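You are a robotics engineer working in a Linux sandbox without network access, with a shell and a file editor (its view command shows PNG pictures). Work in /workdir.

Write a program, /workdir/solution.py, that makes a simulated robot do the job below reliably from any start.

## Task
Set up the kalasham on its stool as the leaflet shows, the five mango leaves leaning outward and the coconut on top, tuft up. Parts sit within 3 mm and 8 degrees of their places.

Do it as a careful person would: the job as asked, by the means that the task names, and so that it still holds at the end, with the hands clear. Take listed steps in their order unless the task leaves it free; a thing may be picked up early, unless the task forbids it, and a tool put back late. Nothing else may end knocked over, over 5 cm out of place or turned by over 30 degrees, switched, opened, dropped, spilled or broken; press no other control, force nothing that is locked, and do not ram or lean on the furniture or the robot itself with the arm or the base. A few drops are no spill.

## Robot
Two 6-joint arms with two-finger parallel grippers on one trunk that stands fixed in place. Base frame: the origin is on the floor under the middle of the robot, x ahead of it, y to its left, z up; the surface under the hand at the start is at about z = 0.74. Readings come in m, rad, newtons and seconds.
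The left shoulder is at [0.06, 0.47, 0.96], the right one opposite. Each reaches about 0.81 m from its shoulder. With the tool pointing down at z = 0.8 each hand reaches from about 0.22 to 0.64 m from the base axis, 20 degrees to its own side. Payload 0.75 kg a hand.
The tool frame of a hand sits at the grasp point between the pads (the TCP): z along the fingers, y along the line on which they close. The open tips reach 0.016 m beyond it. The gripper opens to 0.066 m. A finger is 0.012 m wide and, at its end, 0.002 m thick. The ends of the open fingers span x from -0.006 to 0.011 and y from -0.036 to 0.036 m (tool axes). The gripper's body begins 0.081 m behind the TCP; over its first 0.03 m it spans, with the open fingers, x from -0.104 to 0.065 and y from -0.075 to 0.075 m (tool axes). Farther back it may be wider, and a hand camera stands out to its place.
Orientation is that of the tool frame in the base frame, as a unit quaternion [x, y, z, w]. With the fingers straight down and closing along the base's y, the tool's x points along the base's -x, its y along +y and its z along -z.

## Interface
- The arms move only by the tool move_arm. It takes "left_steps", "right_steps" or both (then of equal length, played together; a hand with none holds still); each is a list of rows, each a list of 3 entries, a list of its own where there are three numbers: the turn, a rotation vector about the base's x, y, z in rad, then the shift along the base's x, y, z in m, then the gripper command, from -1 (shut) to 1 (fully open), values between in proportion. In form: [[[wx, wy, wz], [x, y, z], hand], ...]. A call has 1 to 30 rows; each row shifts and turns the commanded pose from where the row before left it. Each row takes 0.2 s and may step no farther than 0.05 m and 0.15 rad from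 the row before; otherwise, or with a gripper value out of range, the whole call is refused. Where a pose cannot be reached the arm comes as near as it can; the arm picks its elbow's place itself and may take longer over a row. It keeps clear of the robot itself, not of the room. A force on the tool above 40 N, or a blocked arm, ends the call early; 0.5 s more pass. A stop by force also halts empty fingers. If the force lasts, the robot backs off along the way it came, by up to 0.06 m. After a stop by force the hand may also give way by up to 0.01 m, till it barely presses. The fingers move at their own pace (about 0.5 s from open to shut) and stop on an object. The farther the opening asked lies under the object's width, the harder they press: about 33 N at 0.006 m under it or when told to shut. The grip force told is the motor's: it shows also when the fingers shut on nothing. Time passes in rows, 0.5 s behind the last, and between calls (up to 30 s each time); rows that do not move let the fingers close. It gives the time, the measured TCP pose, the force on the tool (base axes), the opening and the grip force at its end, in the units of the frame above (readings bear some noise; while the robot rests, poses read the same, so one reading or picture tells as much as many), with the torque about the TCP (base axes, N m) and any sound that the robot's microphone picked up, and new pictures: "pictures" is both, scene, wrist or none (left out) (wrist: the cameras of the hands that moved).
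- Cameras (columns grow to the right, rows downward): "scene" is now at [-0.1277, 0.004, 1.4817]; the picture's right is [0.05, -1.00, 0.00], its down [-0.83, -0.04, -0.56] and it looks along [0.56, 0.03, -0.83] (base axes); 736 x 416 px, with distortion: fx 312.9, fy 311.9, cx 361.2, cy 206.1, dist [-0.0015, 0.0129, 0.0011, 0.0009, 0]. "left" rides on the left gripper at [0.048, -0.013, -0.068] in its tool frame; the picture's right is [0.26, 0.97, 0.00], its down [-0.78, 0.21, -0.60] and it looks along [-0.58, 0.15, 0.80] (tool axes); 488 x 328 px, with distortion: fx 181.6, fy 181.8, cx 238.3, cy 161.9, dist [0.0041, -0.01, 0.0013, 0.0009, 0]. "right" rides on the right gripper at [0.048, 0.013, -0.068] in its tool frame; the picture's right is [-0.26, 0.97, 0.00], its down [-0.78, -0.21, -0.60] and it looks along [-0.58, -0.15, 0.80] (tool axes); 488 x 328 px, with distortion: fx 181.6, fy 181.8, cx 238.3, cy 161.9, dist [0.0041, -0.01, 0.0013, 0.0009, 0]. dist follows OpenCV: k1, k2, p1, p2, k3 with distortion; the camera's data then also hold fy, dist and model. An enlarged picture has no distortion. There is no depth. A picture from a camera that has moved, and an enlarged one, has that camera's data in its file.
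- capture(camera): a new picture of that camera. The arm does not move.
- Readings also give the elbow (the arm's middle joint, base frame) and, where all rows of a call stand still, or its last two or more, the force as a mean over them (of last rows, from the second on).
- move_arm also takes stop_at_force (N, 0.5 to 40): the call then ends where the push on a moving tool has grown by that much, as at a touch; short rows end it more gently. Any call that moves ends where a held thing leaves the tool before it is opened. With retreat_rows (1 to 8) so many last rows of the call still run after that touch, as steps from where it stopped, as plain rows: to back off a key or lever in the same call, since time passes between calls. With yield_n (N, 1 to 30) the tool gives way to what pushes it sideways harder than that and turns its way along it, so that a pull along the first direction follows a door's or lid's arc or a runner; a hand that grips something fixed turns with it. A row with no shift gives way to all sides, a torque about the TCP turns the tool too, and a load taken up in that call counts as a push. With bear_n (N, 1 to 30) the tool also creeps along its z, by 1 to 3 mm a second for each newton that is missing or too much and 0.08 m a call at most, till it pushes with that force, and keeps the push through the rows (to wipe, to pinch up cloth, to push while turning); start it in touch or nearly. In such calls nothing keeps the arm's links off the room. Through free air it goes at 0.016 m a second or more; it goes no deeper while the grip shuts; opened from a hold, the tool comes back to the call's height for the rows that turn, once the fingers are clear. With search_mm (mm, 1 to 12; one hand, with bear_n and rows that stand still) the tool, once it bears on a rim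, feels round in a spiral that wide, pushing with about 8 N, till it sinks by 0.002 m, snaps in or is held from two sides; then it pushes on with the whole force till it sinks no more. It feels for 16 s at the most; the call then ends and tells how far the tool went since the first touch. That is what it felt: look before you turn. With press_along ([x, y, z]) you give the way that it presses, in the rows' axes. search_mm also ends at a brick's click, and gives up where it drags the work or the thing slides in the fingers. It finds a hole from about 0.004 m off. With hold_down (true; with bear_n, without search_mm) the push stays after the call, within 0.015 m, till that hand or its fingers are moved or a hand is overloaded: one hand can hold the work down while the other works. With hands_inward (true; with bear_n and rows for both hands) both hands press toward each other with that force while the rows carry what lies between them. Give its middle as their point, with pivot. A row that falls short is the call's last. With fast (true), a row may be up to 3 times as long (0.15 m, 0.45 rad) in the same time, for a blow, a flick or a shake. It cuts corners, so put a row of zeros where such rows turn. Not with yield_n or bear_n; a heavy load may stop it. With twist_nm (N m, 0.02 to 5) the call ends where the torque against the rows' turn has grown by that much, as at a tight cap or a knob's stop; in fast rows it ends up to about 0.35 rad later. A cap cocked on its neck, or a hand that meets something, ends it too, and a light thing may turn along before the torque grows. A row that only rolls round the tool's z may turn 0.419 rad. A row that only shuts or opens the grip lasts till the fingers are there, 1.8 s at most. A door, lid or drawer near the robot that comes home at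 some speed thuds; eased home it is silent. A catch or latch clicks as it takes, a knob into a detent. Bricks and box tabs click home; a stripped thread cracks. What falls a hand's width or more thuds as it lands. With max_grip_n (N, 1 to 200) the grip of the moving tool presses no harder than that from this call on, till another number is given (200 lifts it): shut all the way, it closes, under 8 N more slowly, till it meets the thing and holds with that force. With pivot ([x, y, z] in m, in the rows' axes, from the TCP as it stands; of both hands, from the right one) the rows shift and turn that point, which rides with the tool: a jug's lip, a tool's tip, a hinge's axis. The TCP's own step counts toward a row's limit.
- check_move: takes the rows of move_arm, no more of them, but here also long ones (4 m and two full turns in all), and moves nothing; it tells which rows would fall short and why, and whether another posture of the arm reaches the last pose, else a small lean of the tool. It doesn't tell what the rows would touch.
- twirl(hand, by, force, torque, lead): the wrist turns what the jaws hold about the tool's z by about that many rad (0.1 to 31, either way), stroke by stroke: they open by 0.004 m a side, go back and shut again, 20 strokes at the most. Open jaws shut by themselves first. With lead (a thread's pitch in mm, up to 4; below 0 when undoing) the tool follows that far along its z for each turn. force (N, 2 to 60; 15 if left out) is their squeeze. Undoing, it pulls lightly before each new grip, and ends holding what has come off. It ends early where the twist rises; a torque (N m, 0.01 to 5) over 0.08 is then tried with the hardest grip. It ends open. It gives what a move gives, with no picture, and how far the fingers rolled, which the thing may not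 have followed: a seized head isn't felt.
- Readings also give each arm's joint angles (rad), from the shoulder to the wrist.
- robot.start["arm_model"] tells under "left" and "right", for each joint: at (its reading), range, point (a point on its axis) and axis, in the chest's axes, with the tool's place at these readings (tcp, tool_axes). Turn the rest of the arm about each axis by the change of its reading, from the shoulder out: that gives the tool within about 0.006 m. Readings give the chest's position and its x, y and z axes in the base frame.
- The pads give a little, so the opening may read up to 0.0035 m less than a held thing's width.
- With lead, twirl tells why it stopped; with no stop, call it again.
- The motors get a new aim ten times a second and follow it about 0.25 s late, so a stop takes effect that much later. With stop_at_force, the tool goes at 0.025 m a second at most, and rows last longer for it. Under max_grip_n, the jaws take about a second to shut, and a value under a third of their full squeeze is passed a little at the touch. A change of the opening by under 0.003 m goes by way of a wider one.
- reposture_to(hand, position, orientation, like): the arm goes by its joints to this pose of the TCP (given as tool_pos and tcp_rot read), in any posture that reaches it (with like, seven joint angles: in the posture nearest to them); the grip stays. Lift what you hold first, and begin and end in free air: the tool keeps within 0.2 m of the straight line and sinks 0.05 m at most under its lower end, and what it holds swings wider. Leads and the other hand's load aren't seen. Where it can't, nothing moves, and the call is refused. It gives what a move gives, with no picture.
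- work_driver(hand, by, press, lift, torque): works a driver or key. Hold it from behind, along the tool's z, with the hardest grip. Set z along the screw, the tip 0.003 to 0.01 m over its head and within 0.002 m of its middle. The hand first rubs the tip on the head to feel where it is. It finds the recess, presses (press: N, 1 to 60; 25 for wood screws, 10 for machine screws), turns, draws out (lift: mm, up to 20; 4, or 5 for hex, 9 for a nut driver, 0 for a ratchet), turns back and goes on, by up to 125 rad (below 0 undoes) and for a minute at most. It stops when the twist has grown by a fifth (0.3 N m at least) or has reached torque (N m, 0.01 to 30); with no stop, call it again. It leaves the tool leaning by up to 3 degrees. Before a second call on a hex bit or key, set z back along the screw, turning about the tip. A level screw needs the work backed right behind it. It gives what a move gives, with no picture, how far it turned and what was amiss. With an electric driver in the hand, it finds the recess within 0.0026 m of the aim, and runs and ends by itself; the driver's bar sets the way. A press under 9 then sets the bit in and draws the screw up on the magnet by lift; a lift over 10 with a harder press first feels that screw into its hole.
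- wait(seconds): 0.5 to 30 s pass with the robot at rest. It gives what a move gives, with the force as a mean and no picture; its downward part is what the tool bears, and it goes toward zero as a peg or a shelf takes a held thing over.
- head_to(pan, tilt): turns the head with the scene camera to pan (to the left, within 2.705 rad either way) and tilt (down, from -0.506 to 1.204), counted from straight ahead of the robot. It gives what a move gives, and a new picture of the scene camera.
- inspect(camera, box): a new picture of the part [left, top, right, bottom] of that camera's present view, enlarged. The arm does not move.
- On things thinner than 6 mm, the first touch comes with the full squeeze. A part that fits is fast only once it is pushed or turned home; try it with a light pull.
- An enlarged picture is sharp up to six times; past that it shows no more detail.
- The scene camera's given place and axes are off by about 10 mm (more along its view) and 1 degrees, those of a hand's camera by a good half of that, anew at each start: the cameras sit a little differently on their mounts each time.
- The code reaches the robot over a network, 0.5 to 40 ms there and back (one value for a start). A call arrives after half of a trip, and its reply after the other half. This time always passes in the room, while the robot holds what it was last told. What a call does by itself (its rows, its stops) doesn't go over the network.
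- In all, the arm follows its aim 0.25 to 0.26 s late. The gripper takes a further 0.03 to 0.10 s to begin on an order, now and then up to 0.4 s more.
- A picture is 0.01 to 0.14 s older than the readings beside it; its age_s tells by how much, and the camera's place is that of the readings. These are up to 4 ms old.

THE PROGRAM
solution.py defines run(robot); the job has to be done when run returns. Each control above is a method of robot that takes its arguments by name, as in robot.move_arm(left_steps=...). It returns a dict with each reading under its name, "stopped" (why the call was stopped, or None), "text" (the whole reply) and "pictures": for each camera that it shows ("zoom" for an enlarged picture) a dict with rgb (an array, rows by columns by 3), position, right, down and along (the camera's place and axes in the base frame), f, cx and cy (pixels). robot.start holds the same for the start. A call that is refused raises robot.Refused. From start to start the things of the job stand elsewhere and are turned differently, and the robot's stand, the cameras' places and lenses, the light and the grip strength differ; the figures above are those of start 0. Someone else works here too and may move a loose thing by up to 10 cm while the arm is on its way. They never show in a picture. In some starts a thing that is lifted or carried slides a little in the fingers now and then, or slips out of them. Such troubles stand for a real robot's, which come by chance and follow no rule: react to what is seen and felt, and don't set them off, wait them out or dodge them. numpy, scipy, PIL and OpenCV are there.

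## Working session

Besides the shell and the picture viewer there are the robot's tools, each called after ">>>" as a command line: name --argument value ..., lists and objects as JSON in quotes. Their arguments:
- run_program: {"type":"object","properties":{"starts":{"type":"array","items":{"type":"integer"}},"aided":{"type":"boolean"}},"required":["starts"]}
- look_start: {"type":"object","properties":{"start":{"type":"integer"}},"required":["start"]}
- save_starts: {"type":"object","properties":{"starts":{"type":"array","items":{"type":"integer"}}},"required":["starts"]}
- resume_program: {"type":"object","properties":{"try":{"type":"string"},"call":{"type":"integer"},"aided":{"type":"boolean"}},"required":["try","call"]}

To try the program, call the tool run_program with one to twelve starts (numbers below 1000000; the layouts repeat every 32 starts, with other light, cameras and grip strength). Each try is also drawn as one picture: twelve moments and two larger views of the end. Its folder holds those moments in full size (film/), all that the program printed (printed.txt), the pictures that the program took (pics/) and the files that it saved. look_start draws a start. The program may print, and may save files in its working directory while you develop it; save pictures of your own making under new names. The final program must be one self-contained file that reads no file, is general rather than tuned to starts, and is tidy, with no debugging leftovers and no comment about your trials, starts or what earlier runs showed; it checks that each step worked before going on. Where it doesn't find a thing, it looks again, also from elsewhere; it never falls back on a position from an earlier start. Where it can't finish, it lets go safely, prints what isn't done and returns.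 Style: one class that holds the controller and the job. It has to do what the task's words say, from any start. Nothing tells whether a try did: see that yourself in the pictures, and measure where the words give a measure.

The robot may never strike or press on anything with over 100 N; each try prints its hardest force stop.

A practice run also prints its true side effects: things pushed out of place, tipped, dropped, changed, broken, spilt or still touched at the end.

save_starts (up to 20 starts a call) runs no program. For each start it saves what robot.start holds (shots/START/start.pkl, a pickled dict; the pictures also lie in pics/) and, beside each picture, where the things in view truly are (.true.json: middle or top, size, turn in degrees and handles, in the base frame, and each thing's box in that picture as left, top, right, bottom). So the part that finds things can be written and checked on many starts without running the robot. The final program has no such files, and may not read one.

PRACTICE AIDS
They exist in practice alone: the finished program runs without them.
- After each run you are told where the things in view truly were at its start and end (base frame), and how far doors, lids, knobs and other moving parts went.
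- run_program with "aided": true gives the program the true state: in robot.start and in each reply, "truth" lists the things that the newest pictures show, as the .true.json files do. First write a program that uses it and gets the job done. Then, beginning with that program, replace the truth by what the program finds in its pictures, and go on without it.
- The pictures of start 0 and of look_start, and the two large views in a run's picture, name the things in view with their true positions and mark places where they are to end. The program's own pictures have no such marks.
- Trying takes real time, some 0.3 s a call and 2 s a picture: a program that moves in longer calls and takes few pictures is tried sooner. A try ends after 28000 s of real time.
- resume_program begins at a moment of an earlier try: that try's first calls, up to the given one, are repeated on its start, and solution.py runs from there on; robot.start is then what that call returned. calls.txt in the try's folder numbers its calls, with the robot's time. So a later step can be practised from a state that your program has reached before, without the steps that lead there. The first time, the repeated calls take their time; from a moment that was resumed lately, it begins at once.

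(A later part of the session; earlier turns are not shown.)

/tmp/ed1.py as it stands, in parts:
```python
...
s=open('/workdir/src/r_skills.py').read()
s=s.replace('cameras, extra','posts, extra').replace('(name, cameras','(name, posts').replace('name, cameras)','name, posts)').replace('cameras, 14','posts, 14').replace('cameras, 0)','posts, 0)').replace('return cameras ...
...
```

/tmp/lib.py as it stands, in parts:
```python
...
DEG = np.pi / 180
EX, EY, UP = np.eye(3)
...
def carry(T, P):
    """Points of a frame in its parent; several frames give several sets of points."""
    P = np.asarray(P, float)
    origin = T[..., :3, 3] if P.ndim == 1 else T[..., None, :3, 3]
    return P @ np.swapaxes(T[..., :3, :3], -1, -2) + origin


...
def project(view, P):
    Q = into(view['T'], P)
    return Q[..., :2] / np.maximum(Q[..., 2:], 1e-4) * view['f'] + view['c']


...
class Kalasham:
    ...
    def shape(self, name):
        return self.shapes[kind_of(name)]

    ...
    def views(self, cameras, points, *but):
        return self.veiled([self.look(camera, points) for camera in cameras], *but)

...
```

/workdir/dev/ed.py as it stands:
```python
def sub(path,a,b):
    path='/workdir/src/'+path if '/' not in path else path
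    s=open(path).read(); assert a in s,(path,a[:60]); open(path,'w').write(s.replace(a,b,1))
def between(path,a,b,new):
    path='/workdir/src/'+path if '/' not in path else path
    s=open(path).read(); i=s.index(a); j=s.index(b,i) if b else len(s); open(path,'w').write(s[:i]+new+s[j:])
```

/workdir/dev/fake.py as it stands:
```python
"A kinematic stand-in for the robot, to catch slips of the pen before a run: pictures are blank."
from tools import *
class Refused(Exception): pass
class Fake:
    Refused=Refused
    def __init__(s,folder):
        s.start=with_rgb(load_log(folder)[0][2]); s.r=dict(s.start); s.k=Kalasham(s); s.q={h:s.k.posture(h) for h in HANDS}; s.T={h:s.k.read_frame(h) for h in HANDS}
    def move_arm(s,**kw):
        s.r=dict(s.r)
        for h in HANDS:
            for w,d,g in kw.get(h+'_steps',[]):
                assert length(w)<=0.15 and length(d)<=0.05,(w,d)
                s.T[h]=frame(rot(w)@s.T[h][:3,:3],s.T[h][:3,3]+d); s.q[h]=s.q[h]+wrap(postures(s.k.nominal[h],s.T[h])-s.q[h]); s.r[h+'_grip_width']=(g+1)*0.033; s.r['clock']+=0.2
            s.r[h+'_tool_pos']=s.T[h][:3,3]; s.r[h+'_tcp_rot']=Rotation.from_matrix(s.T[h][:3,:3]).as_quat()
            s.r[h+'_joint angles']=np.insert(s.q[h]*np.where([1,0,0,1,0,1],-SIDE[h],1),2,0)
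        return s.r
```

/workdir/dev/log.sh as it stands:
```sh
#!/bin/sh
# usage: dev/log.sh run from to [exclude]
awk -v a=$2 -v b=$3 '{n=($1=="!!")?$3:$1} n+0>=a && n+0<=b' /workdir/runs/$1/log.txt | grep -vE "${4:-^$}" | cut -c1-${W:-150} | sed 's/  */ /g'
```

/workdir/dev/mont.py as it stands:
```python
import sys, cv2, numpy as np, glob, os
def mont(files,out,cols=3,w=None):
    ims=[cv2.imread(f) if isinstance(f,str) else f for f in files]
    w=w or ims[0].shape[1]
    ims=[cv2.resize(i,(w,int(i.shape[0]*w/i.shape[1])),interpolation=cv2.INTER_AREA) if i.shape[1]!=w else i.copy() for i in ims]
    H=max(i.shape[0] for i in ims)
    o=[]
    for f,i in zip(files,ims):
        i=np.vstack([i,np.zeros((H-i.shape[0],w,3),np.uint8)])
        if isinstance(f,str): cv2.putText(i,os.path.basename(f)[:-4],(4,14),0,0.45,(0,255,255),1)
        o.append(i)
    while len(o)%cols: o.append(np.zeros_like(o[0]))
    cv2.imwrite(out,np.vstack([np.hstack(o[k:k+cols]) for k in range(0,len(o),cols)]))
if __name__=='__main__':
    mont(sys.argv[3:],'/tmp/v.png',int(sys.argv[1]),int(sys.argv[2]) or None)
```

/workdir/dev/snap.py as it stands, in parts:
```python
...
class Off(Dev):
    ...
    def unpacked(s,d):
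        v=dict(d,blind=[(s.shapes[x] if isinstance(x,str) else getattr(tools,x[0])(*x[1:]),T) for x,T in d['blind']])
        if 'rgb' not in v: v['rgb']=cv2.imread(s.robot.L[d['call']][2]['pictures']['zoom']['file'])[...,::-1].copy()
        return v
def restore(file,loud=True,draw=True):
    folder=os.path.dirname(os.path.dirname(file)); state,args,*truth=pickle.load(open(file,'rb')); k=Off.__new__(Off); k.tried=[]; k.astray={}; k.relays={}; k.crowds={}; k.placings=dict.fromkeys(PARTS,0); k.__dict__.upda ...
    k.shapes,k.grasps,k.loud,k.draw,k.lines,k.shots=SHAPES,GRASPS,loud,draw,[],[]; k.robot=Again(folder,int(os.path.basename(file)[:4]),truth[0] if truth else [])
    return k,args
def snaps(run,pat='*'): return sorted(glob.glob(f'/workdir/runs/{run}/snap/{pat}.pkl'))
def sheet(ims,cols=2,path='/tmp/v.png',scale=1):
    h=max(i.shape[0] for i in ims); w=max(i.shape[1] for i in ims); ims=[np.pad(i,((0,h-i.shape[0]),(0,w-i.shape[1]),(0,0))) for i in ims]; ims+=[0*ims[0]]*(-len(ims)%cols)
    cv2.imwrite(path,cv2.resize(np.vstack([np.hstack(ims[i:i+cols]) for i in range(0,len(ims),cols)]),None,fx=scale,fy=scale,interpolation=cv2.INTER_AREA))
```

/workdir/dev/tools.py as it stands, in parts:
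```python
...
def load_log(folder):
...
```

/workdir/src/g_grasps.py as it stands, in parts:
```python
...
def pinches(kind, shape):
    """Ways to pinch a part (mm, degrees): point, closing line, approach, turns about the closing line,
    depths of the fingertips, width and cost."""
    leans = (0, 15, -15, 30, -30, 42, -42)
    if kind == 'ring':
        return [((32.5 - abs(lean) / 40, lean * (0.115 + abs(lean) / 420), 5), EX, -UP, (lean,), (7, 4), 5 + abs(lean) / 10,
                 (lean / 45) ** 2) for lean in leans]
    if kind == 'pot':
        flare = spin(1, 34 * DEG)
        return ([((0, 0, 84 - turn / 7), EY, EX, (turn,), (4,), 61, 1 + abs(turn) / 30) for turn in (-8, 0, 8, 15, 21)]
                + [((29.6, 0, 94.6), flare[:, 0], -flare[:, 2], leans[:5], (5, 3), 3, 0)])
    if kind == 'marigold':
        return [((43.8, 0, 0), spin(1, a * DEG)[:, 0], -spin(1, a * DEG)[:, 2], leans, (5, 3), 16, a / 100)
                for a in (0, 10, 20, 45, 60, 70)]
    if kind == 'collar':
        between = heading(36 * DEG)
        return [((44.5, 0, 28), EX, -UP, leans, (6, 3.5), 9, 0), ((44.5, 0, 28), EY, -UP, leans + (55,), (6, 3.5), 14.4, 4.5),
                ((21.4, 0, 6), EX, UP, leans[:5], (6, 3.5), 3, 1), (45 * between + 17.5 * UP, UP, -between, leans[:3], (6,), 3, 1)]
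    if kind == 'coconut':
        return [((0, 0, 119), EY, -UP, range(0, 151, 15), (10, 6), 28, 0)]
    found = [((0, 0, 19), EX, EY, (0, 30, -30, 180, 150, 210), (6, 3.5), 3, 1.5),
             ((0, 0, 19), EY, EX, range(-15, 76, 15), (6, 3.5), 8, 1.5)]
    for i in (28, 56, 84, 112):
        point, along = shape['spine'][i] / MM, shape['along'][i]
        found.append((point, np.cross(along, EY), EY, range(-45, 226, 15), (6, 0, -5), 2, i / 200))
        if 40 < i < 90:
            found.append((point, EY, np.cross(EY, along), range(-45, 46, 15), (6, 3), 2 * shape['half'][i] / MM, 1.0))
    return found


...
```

```bash
cd /workdir; for s in 106 121; do echo == $s; grep -E "glide|SETB|!!|load|grip|upright" runs/027_start$s/log.txt | cut -c1-150 | sed 's/  */ /g' | head -34; done
```

```text
== 106
 59 142s glide 1 tip [788.3 272.8 809.8] head -30 [-12.1, 2.5, 9.0] ([0.803, 0.277, 0.773], 108, 84.0)
 61 148s glide 7 tip [789.5 275.7 809.8] head -1 [-9.2, 5.8, 7.6] ([0.804, 0.287, 0.773], 108, 113.0)
 63 150s glide 1 tip [784.3 274.7 837.8] head -1 [15.1, -7.2, -5.6] ([0.804, 0.287, 0.773], 108, 113.0)
 72 176s glide 1 tip [790.3 270.3 812. ] head -30 [-12.3, 2.8, 9.2] ([0.807, 0.286, 0.774], 108, 113.0)
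 74 182s glide 7 tip [792.3 274.9 812. ] head -1 [-7.0, 4.8, 9.5] ([0.802, 0.296, 0.774], 108, 141.0)
 76 184s glide 1 tip [786.5 274. 837.6] head -1 [12.1, -5.0, -5.6] ([0.803, 0.296, 0.773], 108, 140.0)
 84 207s glide 1 tip [795.7 267.6 814.5] head -25 [-9.3, 0.3, 9.4] ([0.805, 0.293, 0.775], 107, 140.0)
 86 212s glide 5 tip [796.9 269.5 814.4] head -6 [-0.7, 1.6, 6.3] ([0.798, 0.296, 0.775], 108, 158.0)
 88 214s glide 1 tip [789.6 270.7 836. ] head -6 [14.8, -7.0, -5.7] ([0.795, 0.298, 0.773], 108, 158.0)
 97 238s glide 1 tip [794.5 266.1 814.2] head -25 [-9.2, 1.0, 8.0] ([0.797, 0.297, 0.774], 108, 159.0)
 99 244s glide 5 tip [795.1 268.4 813.8] head -6 [-9.3, 4.4, 9.8] ([0.789, 0.298, 0.774], 108, 175.0)
 101 246s glide 1 tip [788.2 270.7 836.2] head -5 [6.6, -3.9, -4.4] ([0.789, 0.298, 0.773], 108, 174.0)
 109 266s glide 1 tip [794.1 262.7 814.8] head -25 [-9.6, 0.0, 10.1] ([0.791, 0.295, 0.775], 105, 174.0)
 111 272s glide 5 tip [794.6 264. 814.4] head -7 [-8.6, 5.1, 9.6] ([0.783, 0.293, 0.775], 106, -167.0)
 113 274s glide 1 tip [788.7 264.4 836.6] head -6 [13.8, -6.3, -5.1] ([0.781, 0.294, 0.773], 108, -165.0)
 122 297s glide 1 tip [794.3 260.7 812.8] head -26 [-10.2, 1.0, 9.4] ([0.784, 0.293, 0.775], 105, -166.0)
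 124 302s glide 5 tip [793.9 261.9 812.9] head -7 [-9.5, 5.0, 9.8] ([0.777, 0.288, 0.774], 107, -146.0)
 126 304s glide 1 tip [788.5 263.1 835. ] head -7 [10.2, -4.6, -5.9] ([0.776, 0.289, 0.773], 108, -146.0)
 134 326s glide 1 tip [796.1 260.4 812.3] head -21 [-6.8, 1.4, 6.5] ([0.778, 0.288, 0.774], 106, -147.0)
 136 329s glide 3 tip [795.7 261.1 812.1] head -11 [-8.4, 4.7, 8.2] ([0.775, 0.285, 0.774], 108, -137.0)
 138 331s glide 1 tip [789.6 261.5 836. ] head -11 [13.9, -5.3, -3.7] ([0.773, 0.285, 0.773], 108, -136.0)
 150 356s grip left miss [-0.3 -0.2 1.1] -> [-0.3 -0.4 1.3] w 28.6 F 21.0 lean 38
 153 361s load coconut 0.78 0.69/62 0.90/91 tries 1 shift [-8.8 -0.6 5.5] turn [-4. -7. -2.] w 28.2 err[1 1 1] tilt 16/17
== 121
 57 148s glide 1 tip [715.7 318.1 805.7] head -62 [7.2, -0.9, 7.9] ([0.734, 0.319, 0.774], 108, 31.0)
 60 159s glide 21 tip [721.9 347. 806.5] head 38 [-8.2, 5.0, 5.9] ([0.716, 0.354, 0.774], 108, 132.0)
 62 161s glide 1 tip [716.1 335.5 839.3] head 38 [15.3, -5.6, -1.0] ([0.716, 0.354, 0.773], 108, 131.0)
 74 185s grip left miss [-0.9 -0.4 -0.6] -> [-0.8 -0.6 -0.5] w 28.6 F 32.0 lean 29
!! call 75 stopped in row 18 (left hand): the held thing left the tool; the commanded pose is now the measured one []
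 76 191s grip left miss [0. 0. 0.] -> [-1.5 -0.4 -0.2] w 44.2 F 0.1 lean 29
 77 193s SETBACK Setback: the left arm stopped: stopped in row 18 (left hand): the held thing left the tool; the commanded pose is now the measured 
 89 221s grip left miss [-0.2 0.5 0.4] -> [0.1 0.5 0.5] w 28.5 F 31.9 lean 35
 92 226s load coconut 0.78 0.90/83 0.78/143 tries 1 shift [1.1 0.4 0.7] turn [-3. 22. -0.] w 28.2 err[-7 5 -2] tilt 38/38
 97 241s grip left miss [2.1 0.8 2.2] -> [1.4 0.7 2. ] w 38.0 F 0.2 lean 6
 102 249s upright? 0.9967762981998839
```

```bash
cd /workdir; export OMP_NUM_THREADS=1 OPENBLAS_NUM_THREADS=1; dev/log.sh 027_start121 63 102 glide; dev/log.sh 027_start106 140 160 glide;  python3 dev/mont.py 2 660 runs/027_start121/fits/00{70,81,85,92}* runs/027_start106/fits/0153*; ls runs/027_start121/fits
```

```text
 66 170s see coconut left ['coconut 0.86 err[-4 4 0] tilt 108/108']
 66 170s approach left coconut w28 tip [ 5. -3. 121.] cost 1.2
 69 174s fit coconut 0.79 0.74/94 0.87/145 moved 2.9mm 0.1° err[-6 5 -1] tilt 108/108
 72 181s settle x2 [ 0.3 -0.8 0.1]
 74 185s grip left miss [-0.9 -0.4 -0.6] -> [-0.8 -0.6 -0.5] w 28.6 F 32.0 lean 29
!! call 75 stopped in row 18 (left hand): the held thing left the tool; the commanded pose is now the measured one []
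 76 191s grip left miss [0. 0. 0.] -> [-1.5 -0.4 -0.2] w 44.2 F 0.1 lean 29
 77 193s SETBACK Setback: the left arm stopped: stopped in row 18 (left hand): the held thing left the tool; the commanded pose is now the measured 
 81 203s see coconut left ['coconut 0.84 err[-5 4 1] tilt 110/109']
 81 203s approach left coconut w28 tip [ 10. -0. 116.] cost 0.0
 84 211s fit coconut 0.78 0.72/100 0.88/133 moved 4.3mm 0.4° err[-8 5 -3] tilt 110/109
 87 218s settle x2 [0.5 0.2 0.4]
 89 221s grip left miss [-0.2 0.5 0.4] -> [0.1 0.5 0.5] w 28.5 F 31.9 lean 35
 92 226s load coconut 0.78 0.90/83 0.78/143 tries 1 shift [1.1 0.4 0.7] turn [-3. 22. -0.] w 28.2 err[-7 5 -2] tilt 38/38
 92 226s put down left
 95 237s settle x2 [ 0.4 1.4 -1.4]
 97 241s grip left miss [2.1 0.8 2.2] -> [1.4 0.7 2. ] w 38.0 F 0.2 lean 6
 102 249s see coconut left ['coconut 0.74 err[-4 2 3] tilt 5/4']
 102 249s upright? 0.9967762981998839
 102 249s cpu 42.607106611999995
 142 340s see coconut left ['coconut 0.85 err[ 2 -1 0] tilt 108/108']
 142 340s approach left coconut w28 tip [ 4. -4. 117.] cost 0.9
 145 345s fit coconut 0.77 0.70/92 0.88/107 moved 1.2mm 0.3° err[1 0 0] tilt 109/108
 148 352s settle x2 [ 0.1 -0. 0.5]
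 150 356s grip left miss [-0.3 -0.2 1.1] -> [-0.3 -0.4 1.3] w 28.6 F 21.0 lean 38
 153 361s load coconut 0.78 0.69/62 0.90/91 tries 1 shift [-8.8 -0.6 5.5] turn [-4. -7. -2.] w 28.2 err[1 1 1] tilt 16/17
 153 361s cpu 54.575054146
0049_seecoconut.jpg
0049_seecollar.jpg
0049_seeleaf.jpg
0049_seemarigold.jpg
0049_seepot.jpg
0049_seering.jpg
0052_seecoconut.jpg
0066_seecoconut.jpg
0069_coconut.jpg
0081_seecoconut.jpg
0084_coconut.jpg
0092_load.jpg
0102_seecoconut.jpg[ WARN:0@0.033] global loadsave.cpp:275 findDecoder imread_('runs/027_start121/fits/0070*'): can't open/read file: check file path/integrity
[ WARN:0@0.036] global loadsave.cpp:275 findDecoder imread_('runs/027_start121/fits/0085*'): can't open/read file: check file path/integrity
Traceback (most recent call last):
  File "/workdir/dev/mont.py", line 15, in <module>
    mont(sys.argv[3:],'/tmp/v.png',int(sys.argv[1]),int(sys.argv[2]) or None)
    ~~~~^^^^^^^^^^^^^^^^^^^^^^^^^^^^^^^^^^^^^^^^^^^^^^^^^^^^^^^^^^^^^^^^^^^^^
  File "/workdir/dev/mont.py", line 5, in mont
    ims=[cv2.resize(i,(w,int(i.shape[0]*w/i.shape[1])),interpolation=cv2.INTER_AREA) if i.shape[1]!=w else i.copy() for i in ims]
                                                                                        ^^^^^^^
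AttributeError: 'NoneType' object has no attribute 'shape'
```

```bash
cd /workdir; for f in runs/0{13,14,15,16,17,18,19,20,21,22,23,26,27}_start*/log.txt; do n=$(grep -c " load " $f); d=$(grep -c "^!! .*left the tool" $f); echo -n "$(basename $(dirname $f)):$d/$n "; done; echo; for f in runs/0{16,17,18,19,20,21,22,23}_start*/log.txt; do grep -B3 "^!! .*left the tool" $f | cut -c1-130 | sed "s|^|$(basename $(dirname $f)) |" | sed 's/  */ /g'; done | head -70; grep -h "load coconut" runs/0{18,19,20,21,22,23}_start*/log.txt | cut -c1-140 | sed 's/  */ /g' | head -30
```

```text
013_start32:0/4 013_start37:0/4 013_start39:0/3 013_start41:0/4 014_start32:0/4 014_start37:0/2 014_start39:0/4 014_start41:0/3 015_start32:0/4 015_start34:0/8 015_start37:0/7 015_start39:0/7 015_start41:1/2 015_start44:0/4 016_start32:0/4 016_start34:0/15 016_start37:1/8 016_start39:0/20 016_start41:0/3 016_start44:0/10 017_start39:0/2 018_start32:0/12 018_start37:0/16 018_start39:0/15 018_start44:0/9 019_start61:0/1 019_start64:0/1 019_start65:0/1 019_start68:1/1 020_start67:0/0 020_start70:0/0 020_start72:0/0 020_start74:0/0 020_start75:0/0 020_start77:0/0 020_start78:0/0 020_start79:0/0 020_start80:0/0 020_start81:0/0 020_start82:0/0 020_start83:0/0 021_start66:0/0 021_start84:0/0 021_start85:0/0 021_start86:0/0 021_start87:0/0 021_start88:0/0 021_start89:0/0 021_start90:0/0 021_start91:0/0 021_start92:0/0 021_start94:0/0 021_start95:0/0 022_start101:0/6 022_start102:0/17 022_start105:0/0 022_start108:0/13 022_start96:1/17 022_start98:0/18 023_start*:/ 026_start106:0/0 026_start119:0/1 026_start121:0/0 026_start99:1/1 027_start106:0/1 027_start121:1/1 
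016_start37 113 240s fit pot 0.32 0.36/172 0.36/100 moved 3.2mm 1.5° err[ 2 -10 7] tilt 1/11
016_start37 113 240s fit ring 0.59 0.54/50 0.70/80 moved 0.5mm 0.1° err[-1 1 1] tilt 2/0
016_start37 113 240s SETBACK Setback: the pot and the ring cannot be made out together.
016_start37 !! call 115 stopped in row 14 (left hand): the held thing left the tool; the commanded pose is now the measured one ['heard: thud'
019_start68 58 147s grip left miss [ 1.8 -0.3 1.1] -> [ 1.3 -0.6 0.2] w 28.3 F 33.7 lean 64
019_start68 61 152s load coconut 0.47 0.35/50 0.61/114 tries 9 shift [ 4.6 -0.7 1.4] turn [ 3. 13. -2.] w 27.6 err[-2 -7 9] tilt 12/20
019_start68 61 152s put down left
019_start68 !! call 62 stopped in row 21 (left hand): the held thing left the tool; the commanded pose is now the measured one ['heard: thud']
022_start96 584 1177s fit coconut 0.83 0.88/124 0.86/132 moved 1.9mm 0.5° err[ 2 0 -1] tilt 0/0
022_start96 586 1182s settle x1 [-0.4 0.6 1.4]
022_start96 588 1185s grip left miss [ 0.5 -0.1 2. ] -> [ 0.7 -0.4 2. ] w 28.8 F 25.4 lean 60
022_start96 !! call 590 stopped in row 1 (left hand): the held thing left the tool; the commanded pose is now the measured one []
 495 986s load coconut 0.61 0.48/66 0.72/124 tries 1 shift [0.5 0.2 1.3] turn [-0. -0. -1.] w 28.3 err[0 1 2] tilt 1/0
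 510 1038s load coconut 0.49 0.42/69 0.63/58 tries 9 shift [1.3 0.3 0.2] turn [ 3. 49. 2.] w 28.1 err[2 1 1] tilt 25/30
 536 1123s load coconut 0.53 0.56/66 0.57/112 tries 9 shift [0.7 0.1 0.9] turn [ 0. -0. -0.] w 28.1 err[0 1 1] tilt 1/1
 551 1172s load coconut 0.52 0.52/61 0.58/52 tries 9 shift [-0.5 0.2 -2.8] turn [-4. 71. -2.] w 26.0 err[ 5 4 -6] tilt 4/4
 594 1314s load coconut 0.53 0.62/65 0.53/112 tries 9 shift [-1. 0.1 1.9] turn [-0. -0. -1.] w 28.5 err[0 1 2] tilt 1/0
 653 1555s load coconut 0.69 0.80/67 0.68/118 tries 1 shift [ 0.5 -0.3 0.5] turn [-0. 0. -1.] w 28.0 err[1 1 0] tilt 2/1
 520 1050s load coconut 0.59 0.31/62 0.78/119 tries 1 shift [1.2 0.9 1.1] turn [ 2. 0. -0.] w 28.1 err[-2 -1 2] tilt 1/1
 62 152s load coconut 0.60 0.72/85 0.58/122 tries 1 shift [ 0.8 -0.6 -3. ] turn [ 0. 16. 2.] w 28.4 err[ 2 -4 -1] tilt 5/16
 61 152s load coconut 0.47 0.35/50 0.61/114 tries 9 shift [ 4.6 -0.7 1.4] turn [ 3. 13. -2.] w 27.6 err[-2 -7 9] tilt 12/20
 571 1199s load coconut 0.81 0.76/20 0.88/107 tries 1 shift [-0.2 0.1 1. ] turn [0. 0. 0.] w 28.2 err[1 0 1] tilt 1/1
 575 1207s load coconut 0.62 0.68/17 0.65/103 tries 1 shift [0.9 0. 0.4] turn [-0. 0. -1.] w 28.2 err[-2 0 2] tilt 1/0
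 619 1285s load coconut 0.78 0.84/31 0.88/52 tries 1 shift [-0.1 -0.2 -2. ] turn [-0. 2. 0.] w 27.8 err[ 1 -1 -1] tilt 1/1
 622 1292s load coconut 0.74 0.88/34 0.71/63 tries 1 shift [-0.4 -0.2 -0.2] turn [-1. 0. -0.] w 27.8 err[-1 1 1] tilt 1/1
 612 1248s load coconut 0.84 0.95/26 0.86/89 tries 1 shift [-0.3 -0.4 1.2] turn [-1. -0. 0.] w 28.4 err[-1 2 1] tilt 1/1
 615 1254s load coconut 0.74 0.82/34 0.77/99 tries 1 shift [-0.6 -0.2 0.4] turn [-0. 0. -0.] w 28.4 err[-1 2 1] tilt 0/1grep: runs/023_start*/log.txt: No such file or directory
grep: runs/023_start*/log.txt: No such file or directory
grep: runs/023_start*/log.txt: No such file or directory
grep: runs/023_start*/log.txt: No such file or directory
```

```bash
cd /workdir; export OMP_NUM_THREADS=1 OPENBLAS_NUM_THREADS=1; dev/log.sh 022_start96 578 622 "fit (leaf|pot|ring|collar|mari|stool)|misfit"; cat > /tmp/a.py <<'EOF'
import sys; sys.path.insert(0,'/workdir/dev')
from tools import *
for run,a,b in (('022_start96',587,591),('019_start68',57,62),('027_start121',73,75),('027_start121',88,90)):
    L=load_log('runs/'+run)
    for i in range(a,b+1):
        n,kw,r=L[i]
        if n=='move_arm':
            h='left' if 'left_steps' in kw else 'right'; S=kw[h+'_steps']
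            print(run,i,len(S),r['clock'],np.array(r[h+'_tool_pos']),r[h+'_grip_width'],r[h+'_finger_force'],r[h+'_contact_force'],'sum',(np.sum([s[1] for s in S],0)*1000).round(),(np.sum([s[0] for s in S],0)/DEG).round(),(r['stopped'] or '')[:18])
        else:
            t=[x for x in r.get('truth',[]) if 'coconut' in x['name']]; print(run,i,n,t and (t[0]['centre'],t[0]['tilt']))
EOF
python3 /tmp/a.py
```

```text
 578 1145s reviewed ['ring', 'pot', 'marigold', 'collar', 'leaf4', 'leaf5', 'leaf1', 'leaf2', 'leaf3']
 581 1172s see coconut left ['coconut 0.86 err[ 2 -1 1] tilt 1/0']
 581 1172s approach left coconut w28 tip [ 6. -6. 114.] cost 0.0
 584 1177s fit coconut 0.83 0.88/124 0.86/132 moved 1.9mm 0.5° err[ 2 0 -1] tilt 0/0
 586 1182s settle x1 [-0.4 0.6 1.4]
 588 1185s grip left miss [ 0.5 -0.1 2. ] -> [ 0.7 -0.4 2. ] w 28.8 F 25.4 lean 60
!! call 590 stopped in row 1 (left hand): the held thing left the tool; the commanded pose is now the measured one []
 591 1190s grip left miss [0. 0. 0.] -> [0.1 0. 0. ] w 44.1 F 0.0 lean 60
 592 1192s SETBACK Setback: the left arm stopped: stopped in row 1 (left hand): the held thing left the tool; the commanded pose is now the measured o
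 592 1192s review
 594 1197s posts 2
 601 1226s posts 1
 605 1254s reviewed ['ring', 'pot', 'marigold', 'collar', 'leaf4', 'leaf5', 'leaf1', 'leaf2', 'leaf3']
 608 1262s see coconut left ['coconut 0.86 err[ 2 -2 1] tilt 1/0']
 608 1262s approach left coconut w28 tip [ 8. 2. 114.] cost 0.1
 612 1275s fit coconut 0.80 0.83/108 0.88/64 moved 1.2mm 0.1° err[ 1 -2 0] tilt 0/0
 614 1279s settle x1 [ 0.6 -0. 0.3]
 616 1283s grip left miss [ 0.9 -0.7 -1.2] -> [ 1.5 -0.4 -1. ] w 27.8 F 25.3 lean 45
 619 1285s load coconut 0.78 0.84/31 0.88/52 tries 1 shift [-0.1 -0.2 -2. ] turn [-0. 2. 0.] w 27.8 err[ 1 -1 -1] tilt 1/1
 622 1292s load coconut 0.74 0.88/34 0.71/63 tries 1 shift [-0.4 -0.2 -0.2] turn [-1. 0. -0.] w 27.8 err[-1 1 1] tilt 1/1
 622 1292s posts 1
 622 1292s place left coconut
022_start96 587 7 1183.5 [0.697 0.304 0.876] 0.0439 0.1 [-12.2, 0.5, 1.8] sum [ 10. -16. -11.] [-0.  0. -0.] 
022_start96 588 5 1185.3 [0.697 0.304 0.876] 0.0288 25.4 [-12.7, 0.9, 3.5] sum [0 0 0] [0. 0. 0.] 
022_start96 589 11 1188.0 [0.693 0.303 0.933] 0.0 18.1 [-0.5, 0.7, -3.8] sum [-4. -1. 77.] [ 0. -1. -1.] 
022_start96 590 8 1188.7 [0.693 0.303 0.933] 0.0 17.5 [-2.8, 0.1, -1.2] sum [  3.   1. -73.] [-0.  1.  1.] stopped in row 1 (
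022_start96 591 5 1190.5 [0.693 0.303 0.933] 0.0441 0.0 [-1.3, 0.7, 0.0] sum [0 0 0] [0. 0. 0.] 
019_start68 57 7 145.2 [0.542 0.557 0.764] 0.0441 0.1 [0.4, 2.6, 2.5] sum [  4. -19. -10.] [-0. -0. -0.] 
019_start68 58 5 146.9 [0.542 0.556 0.764] 0.0283 33.7 [3.8, 2.7, 0.9] sum [0 0 0] [0. 0. 0.] 
019_start68 59 20 151.5 [0.542 0.5   0.894] 0.0276 32.8 [9.0, 4.7, -7.2] sum [  3. -57. 148.] [ 0. -1.  0.] 
019_start68 60 inspect ([0.56, 0.492, 0.828], 20)
019_start68 61 inspect ([0.56, 0.492, 0.828], 20)
019_start68 62 30 159.9 [0.477 0.086 1.019] 0.0 25.8 [10.9, -4.5, 0.9] sum [-179. -599.   15.] [  6.   8. -20.] stopped in row 21 
027_start121 73 7 183.3 [0.71  0.411 0.769] 0.044 0.1 [-13.3, 0.1, 2.4] sum [ 11.  -0. -19.] [-0. -0. -0.] 
027_start121 74 5 185.1 [0.71  0.41  0.769] 0.0286 32.0 [-10.1, -0.1, 2.8] sum [0 0 0] [0. 0. 0.] 
027_start121 75 18 189.3 [0.709 0.409 0.903] 0.0 25.0 [5.2, -0.2, 0.2] sum [ -4.  -3. 155.] [-0. -2. -1.] stopped in row 18 
027_start121 88 7 219.6 [0.664 0.496 0.765] 0.0441 0.1 [-9.6, -1.7, 3.6] sum [  9.  -9. -18.] [-0.  0.  0.] 
027_start121 89 5 221.3 [0.665 0.496 0.765] 0.0285 31.9 [-10.8, -0.4, 3.2] sum [0 0 0] [0. 0. 0.] 
027_start121 90 19 225.7 [0.66  0.491 0.894] 0.0282 31.0 [1.6, 0.7, -7.8] sum [ -4.  -3. 157.] [ 0. -1. -1.] 
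```

```bash
cd /workdir; export OMP_NUM_THREADS=1 OPENBLAS_NUM_THREADS=1; cat > /tmp/ed9.py <<'EOF'
import sys; sys.path.insert(0,'/workdir/dev')
from ed import *
sub('g_grasps.py','''        return [((0, 0, 119), EY, -UP, range(0, 151, 15), (10, 6), 28, 0)]''','''        return [((0, 0, 119), EY, -UP, range(0, 46, 15), (11, 7), 28, 0), ((0, 0, 117), EY, -UP, range(60, 151, 15), (12, 8), 28, 0)]''')
EOF
python3 /tmp/ed9.py; time python3 dev/p1.py | sort -n; cat dev/p2.py
```

```text
 0 rin r1.3(0.5) pot l0.5f(0.1) mar l0.7(0.1) col r1.3(0.1) L4 r1.8w/0(0.2) L5 r6.8/13>l(0.3) L2 r3.4/39(0.0) L3 r4.4w/26(0.3) L1 r14.0w/0>l(0.7) coc l0.5(0.0) 16s
 1 rin l2.3(1.1) pot l0.6f(0.1) mar l0.9(0.2) col r1.6(0.2) L5 r0.8/0(0.1) L1 r2.1w/0(0.1) L2 l2.5/26(0.3) L3 r4.3/39(0.5) L4 r12.1w/13>l>r(0.0) coc l4.5>l0.8(0.1) 17s
 2 rin l3.0(0.9) pot r0.6f(0.0) mar l1.7(0.3) col r1.6(0.3) L4 r1.8w/0(0.2) L3 r2.6w/13(0.3) L5 r1.6/13(0.1) L1 r3.3/39(0.0) L2 r12.9/26>l>r(0.0) coc l0.9(0.1) 14s
 3 rin l1.6(0.8) pot r0.5f(0.0) mar l1.1(0.3) col r0.9(0.0) L5 r1.5/13(0.0) L3 r1.8w/0(0.1) L2 r1.6w/0(0.0) L1 r2.5w/13(0.0) L4 r11.3w/0>l>r(0.1) coc NOPICK 15s
 4 rin l1.5(0.7) pot l0.6f(0.0) mar l0.6(0.1) col r1.6(0.2) L5 r1.1/13(0.1) L2 r1.6w/0(0.2) L1 r2.4w/13(0.4) L4 r4.9/52(0.1) L3 r9.0s/0>l(1.5) coc l4.4>l0.7(0.0) 16s
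 5 rin r1.2(0.4) pot l0.5f(0.0) mar l0.7(0.1) col r1.3(0.1) L5 r1.0/0(0.1) L2 r1.7w/0(0.2) L4 r1.7/13(0.5) L3 r3.3/39(0.1) L1 r6.5w/0>l(0.0) coc l0.8(0.0) 20s
 6 rin l1.2(0.5) pot l0.5f(0.0) mar l0.6(0.1) col r0.9(0.0) L4 r1.2/13(0.1) L5 r2.1w/13(0.0) L1 r1.8/13(0.0) L3 r4.0w/26(0.0) L2 r5.4/52(0.6) coc l0.5(0.0) 15s
 7 rin l1.1(0.5) pot l0.5f(0.0) mar l0.6(0.0) col r1.3(0.1) L3 r1.5w/0(0.1) L4 r6.3/13>l(0.1) L1 r1.0/13(0.1) L2 r2.7/13(0.8) L5 r6.8/26>l(0.2) coc l0.5(0.0) 16s
 8 rin r1.9(0.4) pot l0.6f(0.1) mar l1.1(0.2) col r1.1(0.1) L2 r2.1/13(0.0) L1 r1.8w/0(0.1) L3 r0.5/0(0.1) L4 r2.1w/0(0.3) L5 r4.5/52(0.2) coc l4.3>l0.9(0.1) 13s
 9 rin r1.2(0.4) pot l0.7f(0.1) mar l1.0(0.2) col r1.2(0.1) L3 r1.2/0(0.1) L1 r1.6w/0(0.2) L5 r1.4/13(0.1) L2 r1.6/26(0.1) L4 r6.2/26>l(0.0) coc l0.8(0.1) 16s
10 rin l1.8(0.6) pot l0.5f(0.0) mar l0.8(0.1) col r1.3(0.2) L3 r1.9/13(0.3) L5 r2.3w/0(0.1) L1 r2.5/26(0.1) L2 r3.1/26(0.3) L4 r8.1s/13>l(0.0) coc NOPICK 14s
11 rin r1.4(0.6) pot l0.9f(0.2) mar l1.3(0.2) col r1.4(0.1) L5 r1.3/13(0.1) L3 r2.1w/0(0.2) L4 r2.8/26(0.1) L1 r6.5w/13>l(0.1) L2 NOPICK coc l1.0(0.3) 12s
12 rin r1.4(0.6) pot l0.5f(0.0) mar l0.7(0.1) col r1.5(0.1) L3 r1.1/0(0.1) L1 r2.4w/0(0.1) L4 r0.6/0(0.0) L5 r2.1/13(0.5) L2 r2.7/13(0.5) coc l0.7(0.0) 15s
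13 rin l1.2(0.5) pot l0.6f(0.0) mar l0.9(0.3) col r1.3(0.2) L4 r1.2/0(0.2) L3 r2.8w/13(0.7) L5 r1.3/0(0.1) L2 r3.3/39(0.3) L1 l5.6/52(1.0) coc l0.7(0.0) 17s
14 rin r1.5(0.7) pot r0.6f(0.0) mar l0.7(0.1) col l1.0(0.1) L1 r1.3/13(0.1) L3 r3.8w/26(0.3) L5 r3.0/39(0.0) L2 r7.1s/13>l(0.0) L4 r8.4w/26>l(0.0) coc l0.5(0.0) 19s
15 rin l1.6(0.5) pot l0.6f(0.0) mar l0.7(0.1) col r1.4(0.1) L3 r1.6w/0(0.2) L1 r2.9/39(0.1) L2 r1.4/13(0.0) L4 l3.0/39(0.0) L5 r12.7s/13>l>r(0.0) coc l4.6>l0.7(0.1) 18s
16 rin r1.8(0.6) pot l0.7f(0.1) mar l1.0(0.2) col r1.7(0.2) L5 r1.2/0(0.1) L4 l1.9/13(0.2) L1 r3.5w/26(0.1) L3 r6.0w/0>l(0.1) L2 r11.6w/0>l>r(0.1) coc l0.9(0.1) 15s
17 rin r1.1(0.4) pot l0.5f(0.1) mar l1.1(0.4) col r1.3(0.1) L1 r2.1/13(0.1) L3 r2.4w/13(0.1) L4 r1.5/0(0.0) L2 r6.0/13>l(0.0) L5 r7.4w/13>l(0.4) coc l0.5(0.1) 14s
18 rin r1.4(0.6) pot l1.0f(0.2) mar l1.3(0.2) col r1.5(0.2) L1 r1.5/13(0.2) L3 r1.7w/0(0.1) L5 r1.1/0(0.0) L4 r2.8/26(0.3) L2 r6.5w/13>l(0.0) coc l1.2(0.5) 11s
19 rin l1.2(0.4) pot l0.5f(0.0) mar l0.9(0.1) col r0.9(0.1) L5 r1.7w/0(0.2) L1 r2.1w/13(0.2) L3 r1.1/0(0.0) L2 r3.4/39(0.1) L4 r8.3s/0>l(1.5) coc l0.6(0.0) 14s
20 rin l1.6(0.8) pot l0.5f(0.0) mar l0.7(0.1) col r1.8(0.3) L3 r1.2/0(0.1) L2 r2.2w/13(0.3) L4 r2.6/26(0.1) L1 r4.2/39(0.7) L5 r9.6/52>l(0.0) coc l0.4(0.0) 11s
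21 rin l0.8(0.2) pot l0.5f(0.0) mar l0.6(0.1) col r0.9(0.1) L3 r1.1/13(0.1) L5 r1.6w/0(0.2) L2 l4.3w/26(0.0) L4 l6.0/13>r(0.0) L1 r7.7s/13>l(0.0) coc l0.8(0.1) 17s
22 rin r2.2(0.4) pot l0.6f(0.0) mar l0.7(0.1) col r0.9(0.0) L3 r1.7w/0(0.0) L2 r3.7w/26(0.0) L4 r0.7/0(0.0) L1 r6.1/52(0.8) L5 r8.0/26>l(0.9) coc l0.5(0.0) 14s
23 rin r1.0(0.3) pot l0.6f(0.0) mar l0.9(0.3) col r1.0(0.1) L4 r1.2/0(0.1) L1 r1.7w/0(0.3) L2 r1.0/0(0.0) L3 r7.0/39>l(0.1) L5 NOPICK coc l4.7>l0.6(0.1) 15s
24 rin r3.3(0.5) pot l0.5f(0.0) mar l0.7(0.1) col r1.2(0.1) L3 r1.6w/0(0.1) L4 r2.1/13(0.1) L5 r2.3/26(0.1) L2 r2.9w/13(0.0) L1 r4.3/39(0.6) coc l0.6(0.0) 11s
25 rin l0.8(0.2) pot l0.5f(0.0) mar l0.7(0.0) col r1.0(0.1) L2 r1.9w/0(0.1) L1 r2.6w/0(0.5) L3 r0.7/0(0.1) L5 r2.3w/0(0.1) L4 r5.0w/26(0.7) coc NOPICK 19s
26 rin r1.2(0.4) pot l0.7f(0.1) mar l1.1(0.2) col r1.3(0.1) L3 r1.6w/0(0.2) L2 r2.3w/13(0.1) L5 r1.2/0(0.1) L1 r2.7/13(0.4) L4 r11.8w/0>l>r(0.0) coc l4.3>l0.9(0.1) 13s
27 rin l1.2(0.4) pot l0.6f(0.0) mar l0.6(0.1) col r1.2(0.1) L2 r1.9/13(0.1) L3 r5.1w/26(1.1) L5 r1.5/13(0.1) L1 l2.3/26(0.2) L4 NOPICK coc NOPICK 15s
28 rin l1.7(0.5) pot l0.6f(0.0) mar l0.8(0.1) col l1.2(0.1) L3 r2.2w/0(0.6) L4 r6.9/13>l(0.3) L5 r1.7/26(0.2) L2 r2.1/13(0.2) L1 r9.0/26>l(1.5) coc l0.7(0.0) 13s
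29 rin r2.2(0.5) pot l0.6f(0.1) mar l0.8(0.2) col r1.5(0.1) L3 r1.5w/0(0.1) L2 r4.6/0(0.1) L4 r1.2/13(0.1) L1 r3.4/26(0.3) L5 r7.2/13>l(0.6) coc l0.8(0.1) 12s
30 rin r2.7(1.0) pot l0.8f(0.2) mar l1.0(0.3) col r1.5(0.3) L5 r1.0/0(0.2) L2 r2.2w/13(0.3) L1 l2.5/26(0.1) L3 r4.6/39(0.3) L4 r11.7w/0>l>r(0.0) coc l0.8(0.2) 15s
31 rin r1.2(0.5) pot l0.5f(0.0) mar l0.7(0.1) col r1.2(0.1) L2 r2.3w/13(0.1) L1 r3.6w/26(0.1) L4 r2.1/26(0.1) L3 r2.1/13(0.0) L5 r6.2/52(0.4) coc l0.6(0.0) 11s
"tells why leaves cannot be grasped once the pot and the collar stand"
from p1 import *
def stacked(n):
    k=world(n)
    for name in PARTS[:4]: k.at[name]=k.next_seats(name)[0]; k.done.append(name)
    return k
def why(a):
    n,name=a; k=stacked(n); T=k.at[name]; g=askew(k.shapes['leaf'],k.grasps['leaf'],T); tools=T@g['at']; m=k.middle(name); txt=''
    for x in LEAVES:
        if x!=name: del k.at[x]
    for h in HANDS:
        sh=k.arm[h]['shoulder']
        if length((m-sh)[:2])>.8: continue
        q=postures(k.arm[h],np.stack([back(tools,f) for f in (0,.01,.025,.06)],1)); ok=slack(q).min(1)>0.04
        axis=carry(T,k.shapes['leaf']['spine'][-1])-T[:3,3]
        txt+='\n  %s dist %.3f dir %.0f reach %d'%(h,length((m-sh)[:2]),wrap(bearing(axis)-bearing(m-sh))/DEG,ok.sum())
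        if not ok.any(): continue
        F={x:np.min([k.clearance(h,q[ok,i],[(k.shape(x),k.at[x])],g['opening'][ok]) for i in range(4)],0) for x in k.at}
        tot=np.min(list(F.values()),0)
        for i in np.argsort(-tot)[:2]: txt+=' | w%.0f lean %.0f '%(g['width'][ok][i]*1000,angle(tools[ok][i,:3,2],-UP)/DEG)+' '.join('%s %.1f'%(x,F[x][i]*1000) for x in F if F[x][i]<.001)
    return '%d %s at %s tilt %.0f roll %.0f'%(n,name,m.round(3),angle(T[:3,2],UP)/DEG,np.arcsin(T[2,1])/DEG)+txt
if __name__=='__main__':
    from multiprocessing import Pool
    cv2.setNumThreads(1); print('\n'.join(Pool(2).map(why,[(int(a.split(':')[0]),'leaf'+a.split(':')[1]) for a in sys.argv[1:]])))
real	4m27.483s
user	8m30.046s
sys	0m9.103s
```

```bash
cd /workdir; export OMP_NUM_THREADS=1 OPENBLAS_NUM_THREADS=1; cd dev; python3 p2.py 11:2 23:5 27:4; cd ..; cat > /tmp/a.py <<'EOF'
import sys; sys.path.insert(0,'/workdir/dev')
from snap import *
ims=[]
for run,spot in (('020_start75',None),('021_start87',(.606,.024,.755)),('021_start91',None),('022_start108',(.52,-.203,.761))):
    f=snaps(run,'*see')[0]; k,(views,kind,near)=restore(f,False)
    v=k.unpacked(views[0]); print(run,[(t['centre'],t['tilt'],t['yaw']) for t in k.robot.start['truth'] if 'mango' in t['name']])
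    P=carry(k.at['board'],[(x,y,0) for x in(-.2,.25) for y in (-.5,.2)]); uv=project(v,P); lo=np.maximum(uv.min(0),0).astype(int); hi=uv.max(0).astype(int)
    im=v['rgb'][lo[1]:hi[1],lo[0]:hi[0],::-1]; ims.append(cv2.resize(im,(900,int(900*im.shape[0]/im.shape[1]))))
sheet(ims,2)
EOF
python3 /tmp/a.py
```

```text
020_start75 [([0.514, -0.468, 0.754], 41, 87.0), ([0.452, -0.408, 0.746], 51, 70.0), ([0.618, -0.425, 0.746], 62, -115.0), ([0.584, -0.257, 0.751], 66, -143.0), ([0.552, -0.385, 0.75], 55, 80.0)]
021_start87 [([0.436, -0.338, 0.751], 66, 159.0), ([0.606, 0.024, 0.751], 66, -139.0), ([0.596, -0.214, 0.751], 66, 46.0), ([0.453, -0.437, 0.747], 75, 152.0), ([0.54, -0.5, 0.741], 55, -174.0)]
021_start91 [([0.318, 0.007, 0.748], 64, 92.0), ([0.332, -0.327, 0.751], 66, -14.0), ([0.607, -0.013, 0.747], 75, -112.0), ([0.302, -0.082, 0.747], 58, -21.0), ([0.54, -0.172, 0.751], 66, -129.0)]
022_start108 [([0.601, -0.325, 0.747], 72, 108.0), ([0.389, -0.369, 0.751], 66, 149.0), ([0.597, -0.418, 0.741], 55, -2.0), ([0.52, -0.203, 0.761], 73, -173.0), ([0.468, -0.412, 0.747], 75, -7.0)]multiprocessing.pool.RemoteTraceback: 
"""
Traceback (most recent call last):
  File "/workdir/dev/p2.py", line 8, in why
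    n,name=a; k=stacked(n); T=k.at[name]; g=askew(k.shapes['leaf'],k.grasps['leaf'],T); tools=T@g['at']; m=k.middle(name); txt=''
                ~~~~~~~^^^
  File "/workdir/dev/p2.py", line 4, in stacked
    k=world(n)
  File "/workdir/dev/p1.py", line 7, in world
    k=Kalasham(Fake('runs/011_start34')); t=json.load(open(glob.glob(f'shots/{n}/pics/*scene.true.json')[0]))['things']
               ~~~~^^^^^^^^^^^^^^^^^^^^
  File "/workdir/dev/fake.py", line 7, in __init__
    s.start=with_rgb(load_log(folder)[0][2]); s.r=dict(s.start); s.k=Kalasham(s); s.q={h:s.k.posture(h) for h in HANDS}; s.T={h:s.k.read_frame(h) for h in HANDS}
                     ~~~~~~~~^^^^^^^^
  File "/workdir/dev/tools.py", line 54, in load_log
    out=[]; f=open(folder+'/log.pkl','rb'); names=sorted(glob.glob(folder+'/pics/*_zoom.png'),key=lambda x:int(os.path.basename(x).split('_')[0]))
              ~~~~^^^^^^^^^^^^^^^^^^^^^^^^
FileNotFoundError: [Errno 2] No such file or directory: 'runs/011_start34/log.pkl'
"""

The above exception was the direct cause of the following exception:

Traceback (most recent call last):
  File "/workdir/dev/p2.py", line 24, in <module>
    cv2.setNumThreads(1); print('\n'.join(Pool(2).map(why,[(int(a.split(':')[0]),'leaf'+a.split(':')[1]) for a in sys.argv[1:]])))
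                                          ~~~~~~~~~~~^^^^^^^^^^^^^^^^^^^^^^^^^^^^^^^^^^^^^^^^^^^^^^^^^^^^^^^^^^^^^^^^^^^^^^^^^^^
FileNotFoundError: [Errno 2] No such file or directory: 'runs/011_start34/log.pkl'
```

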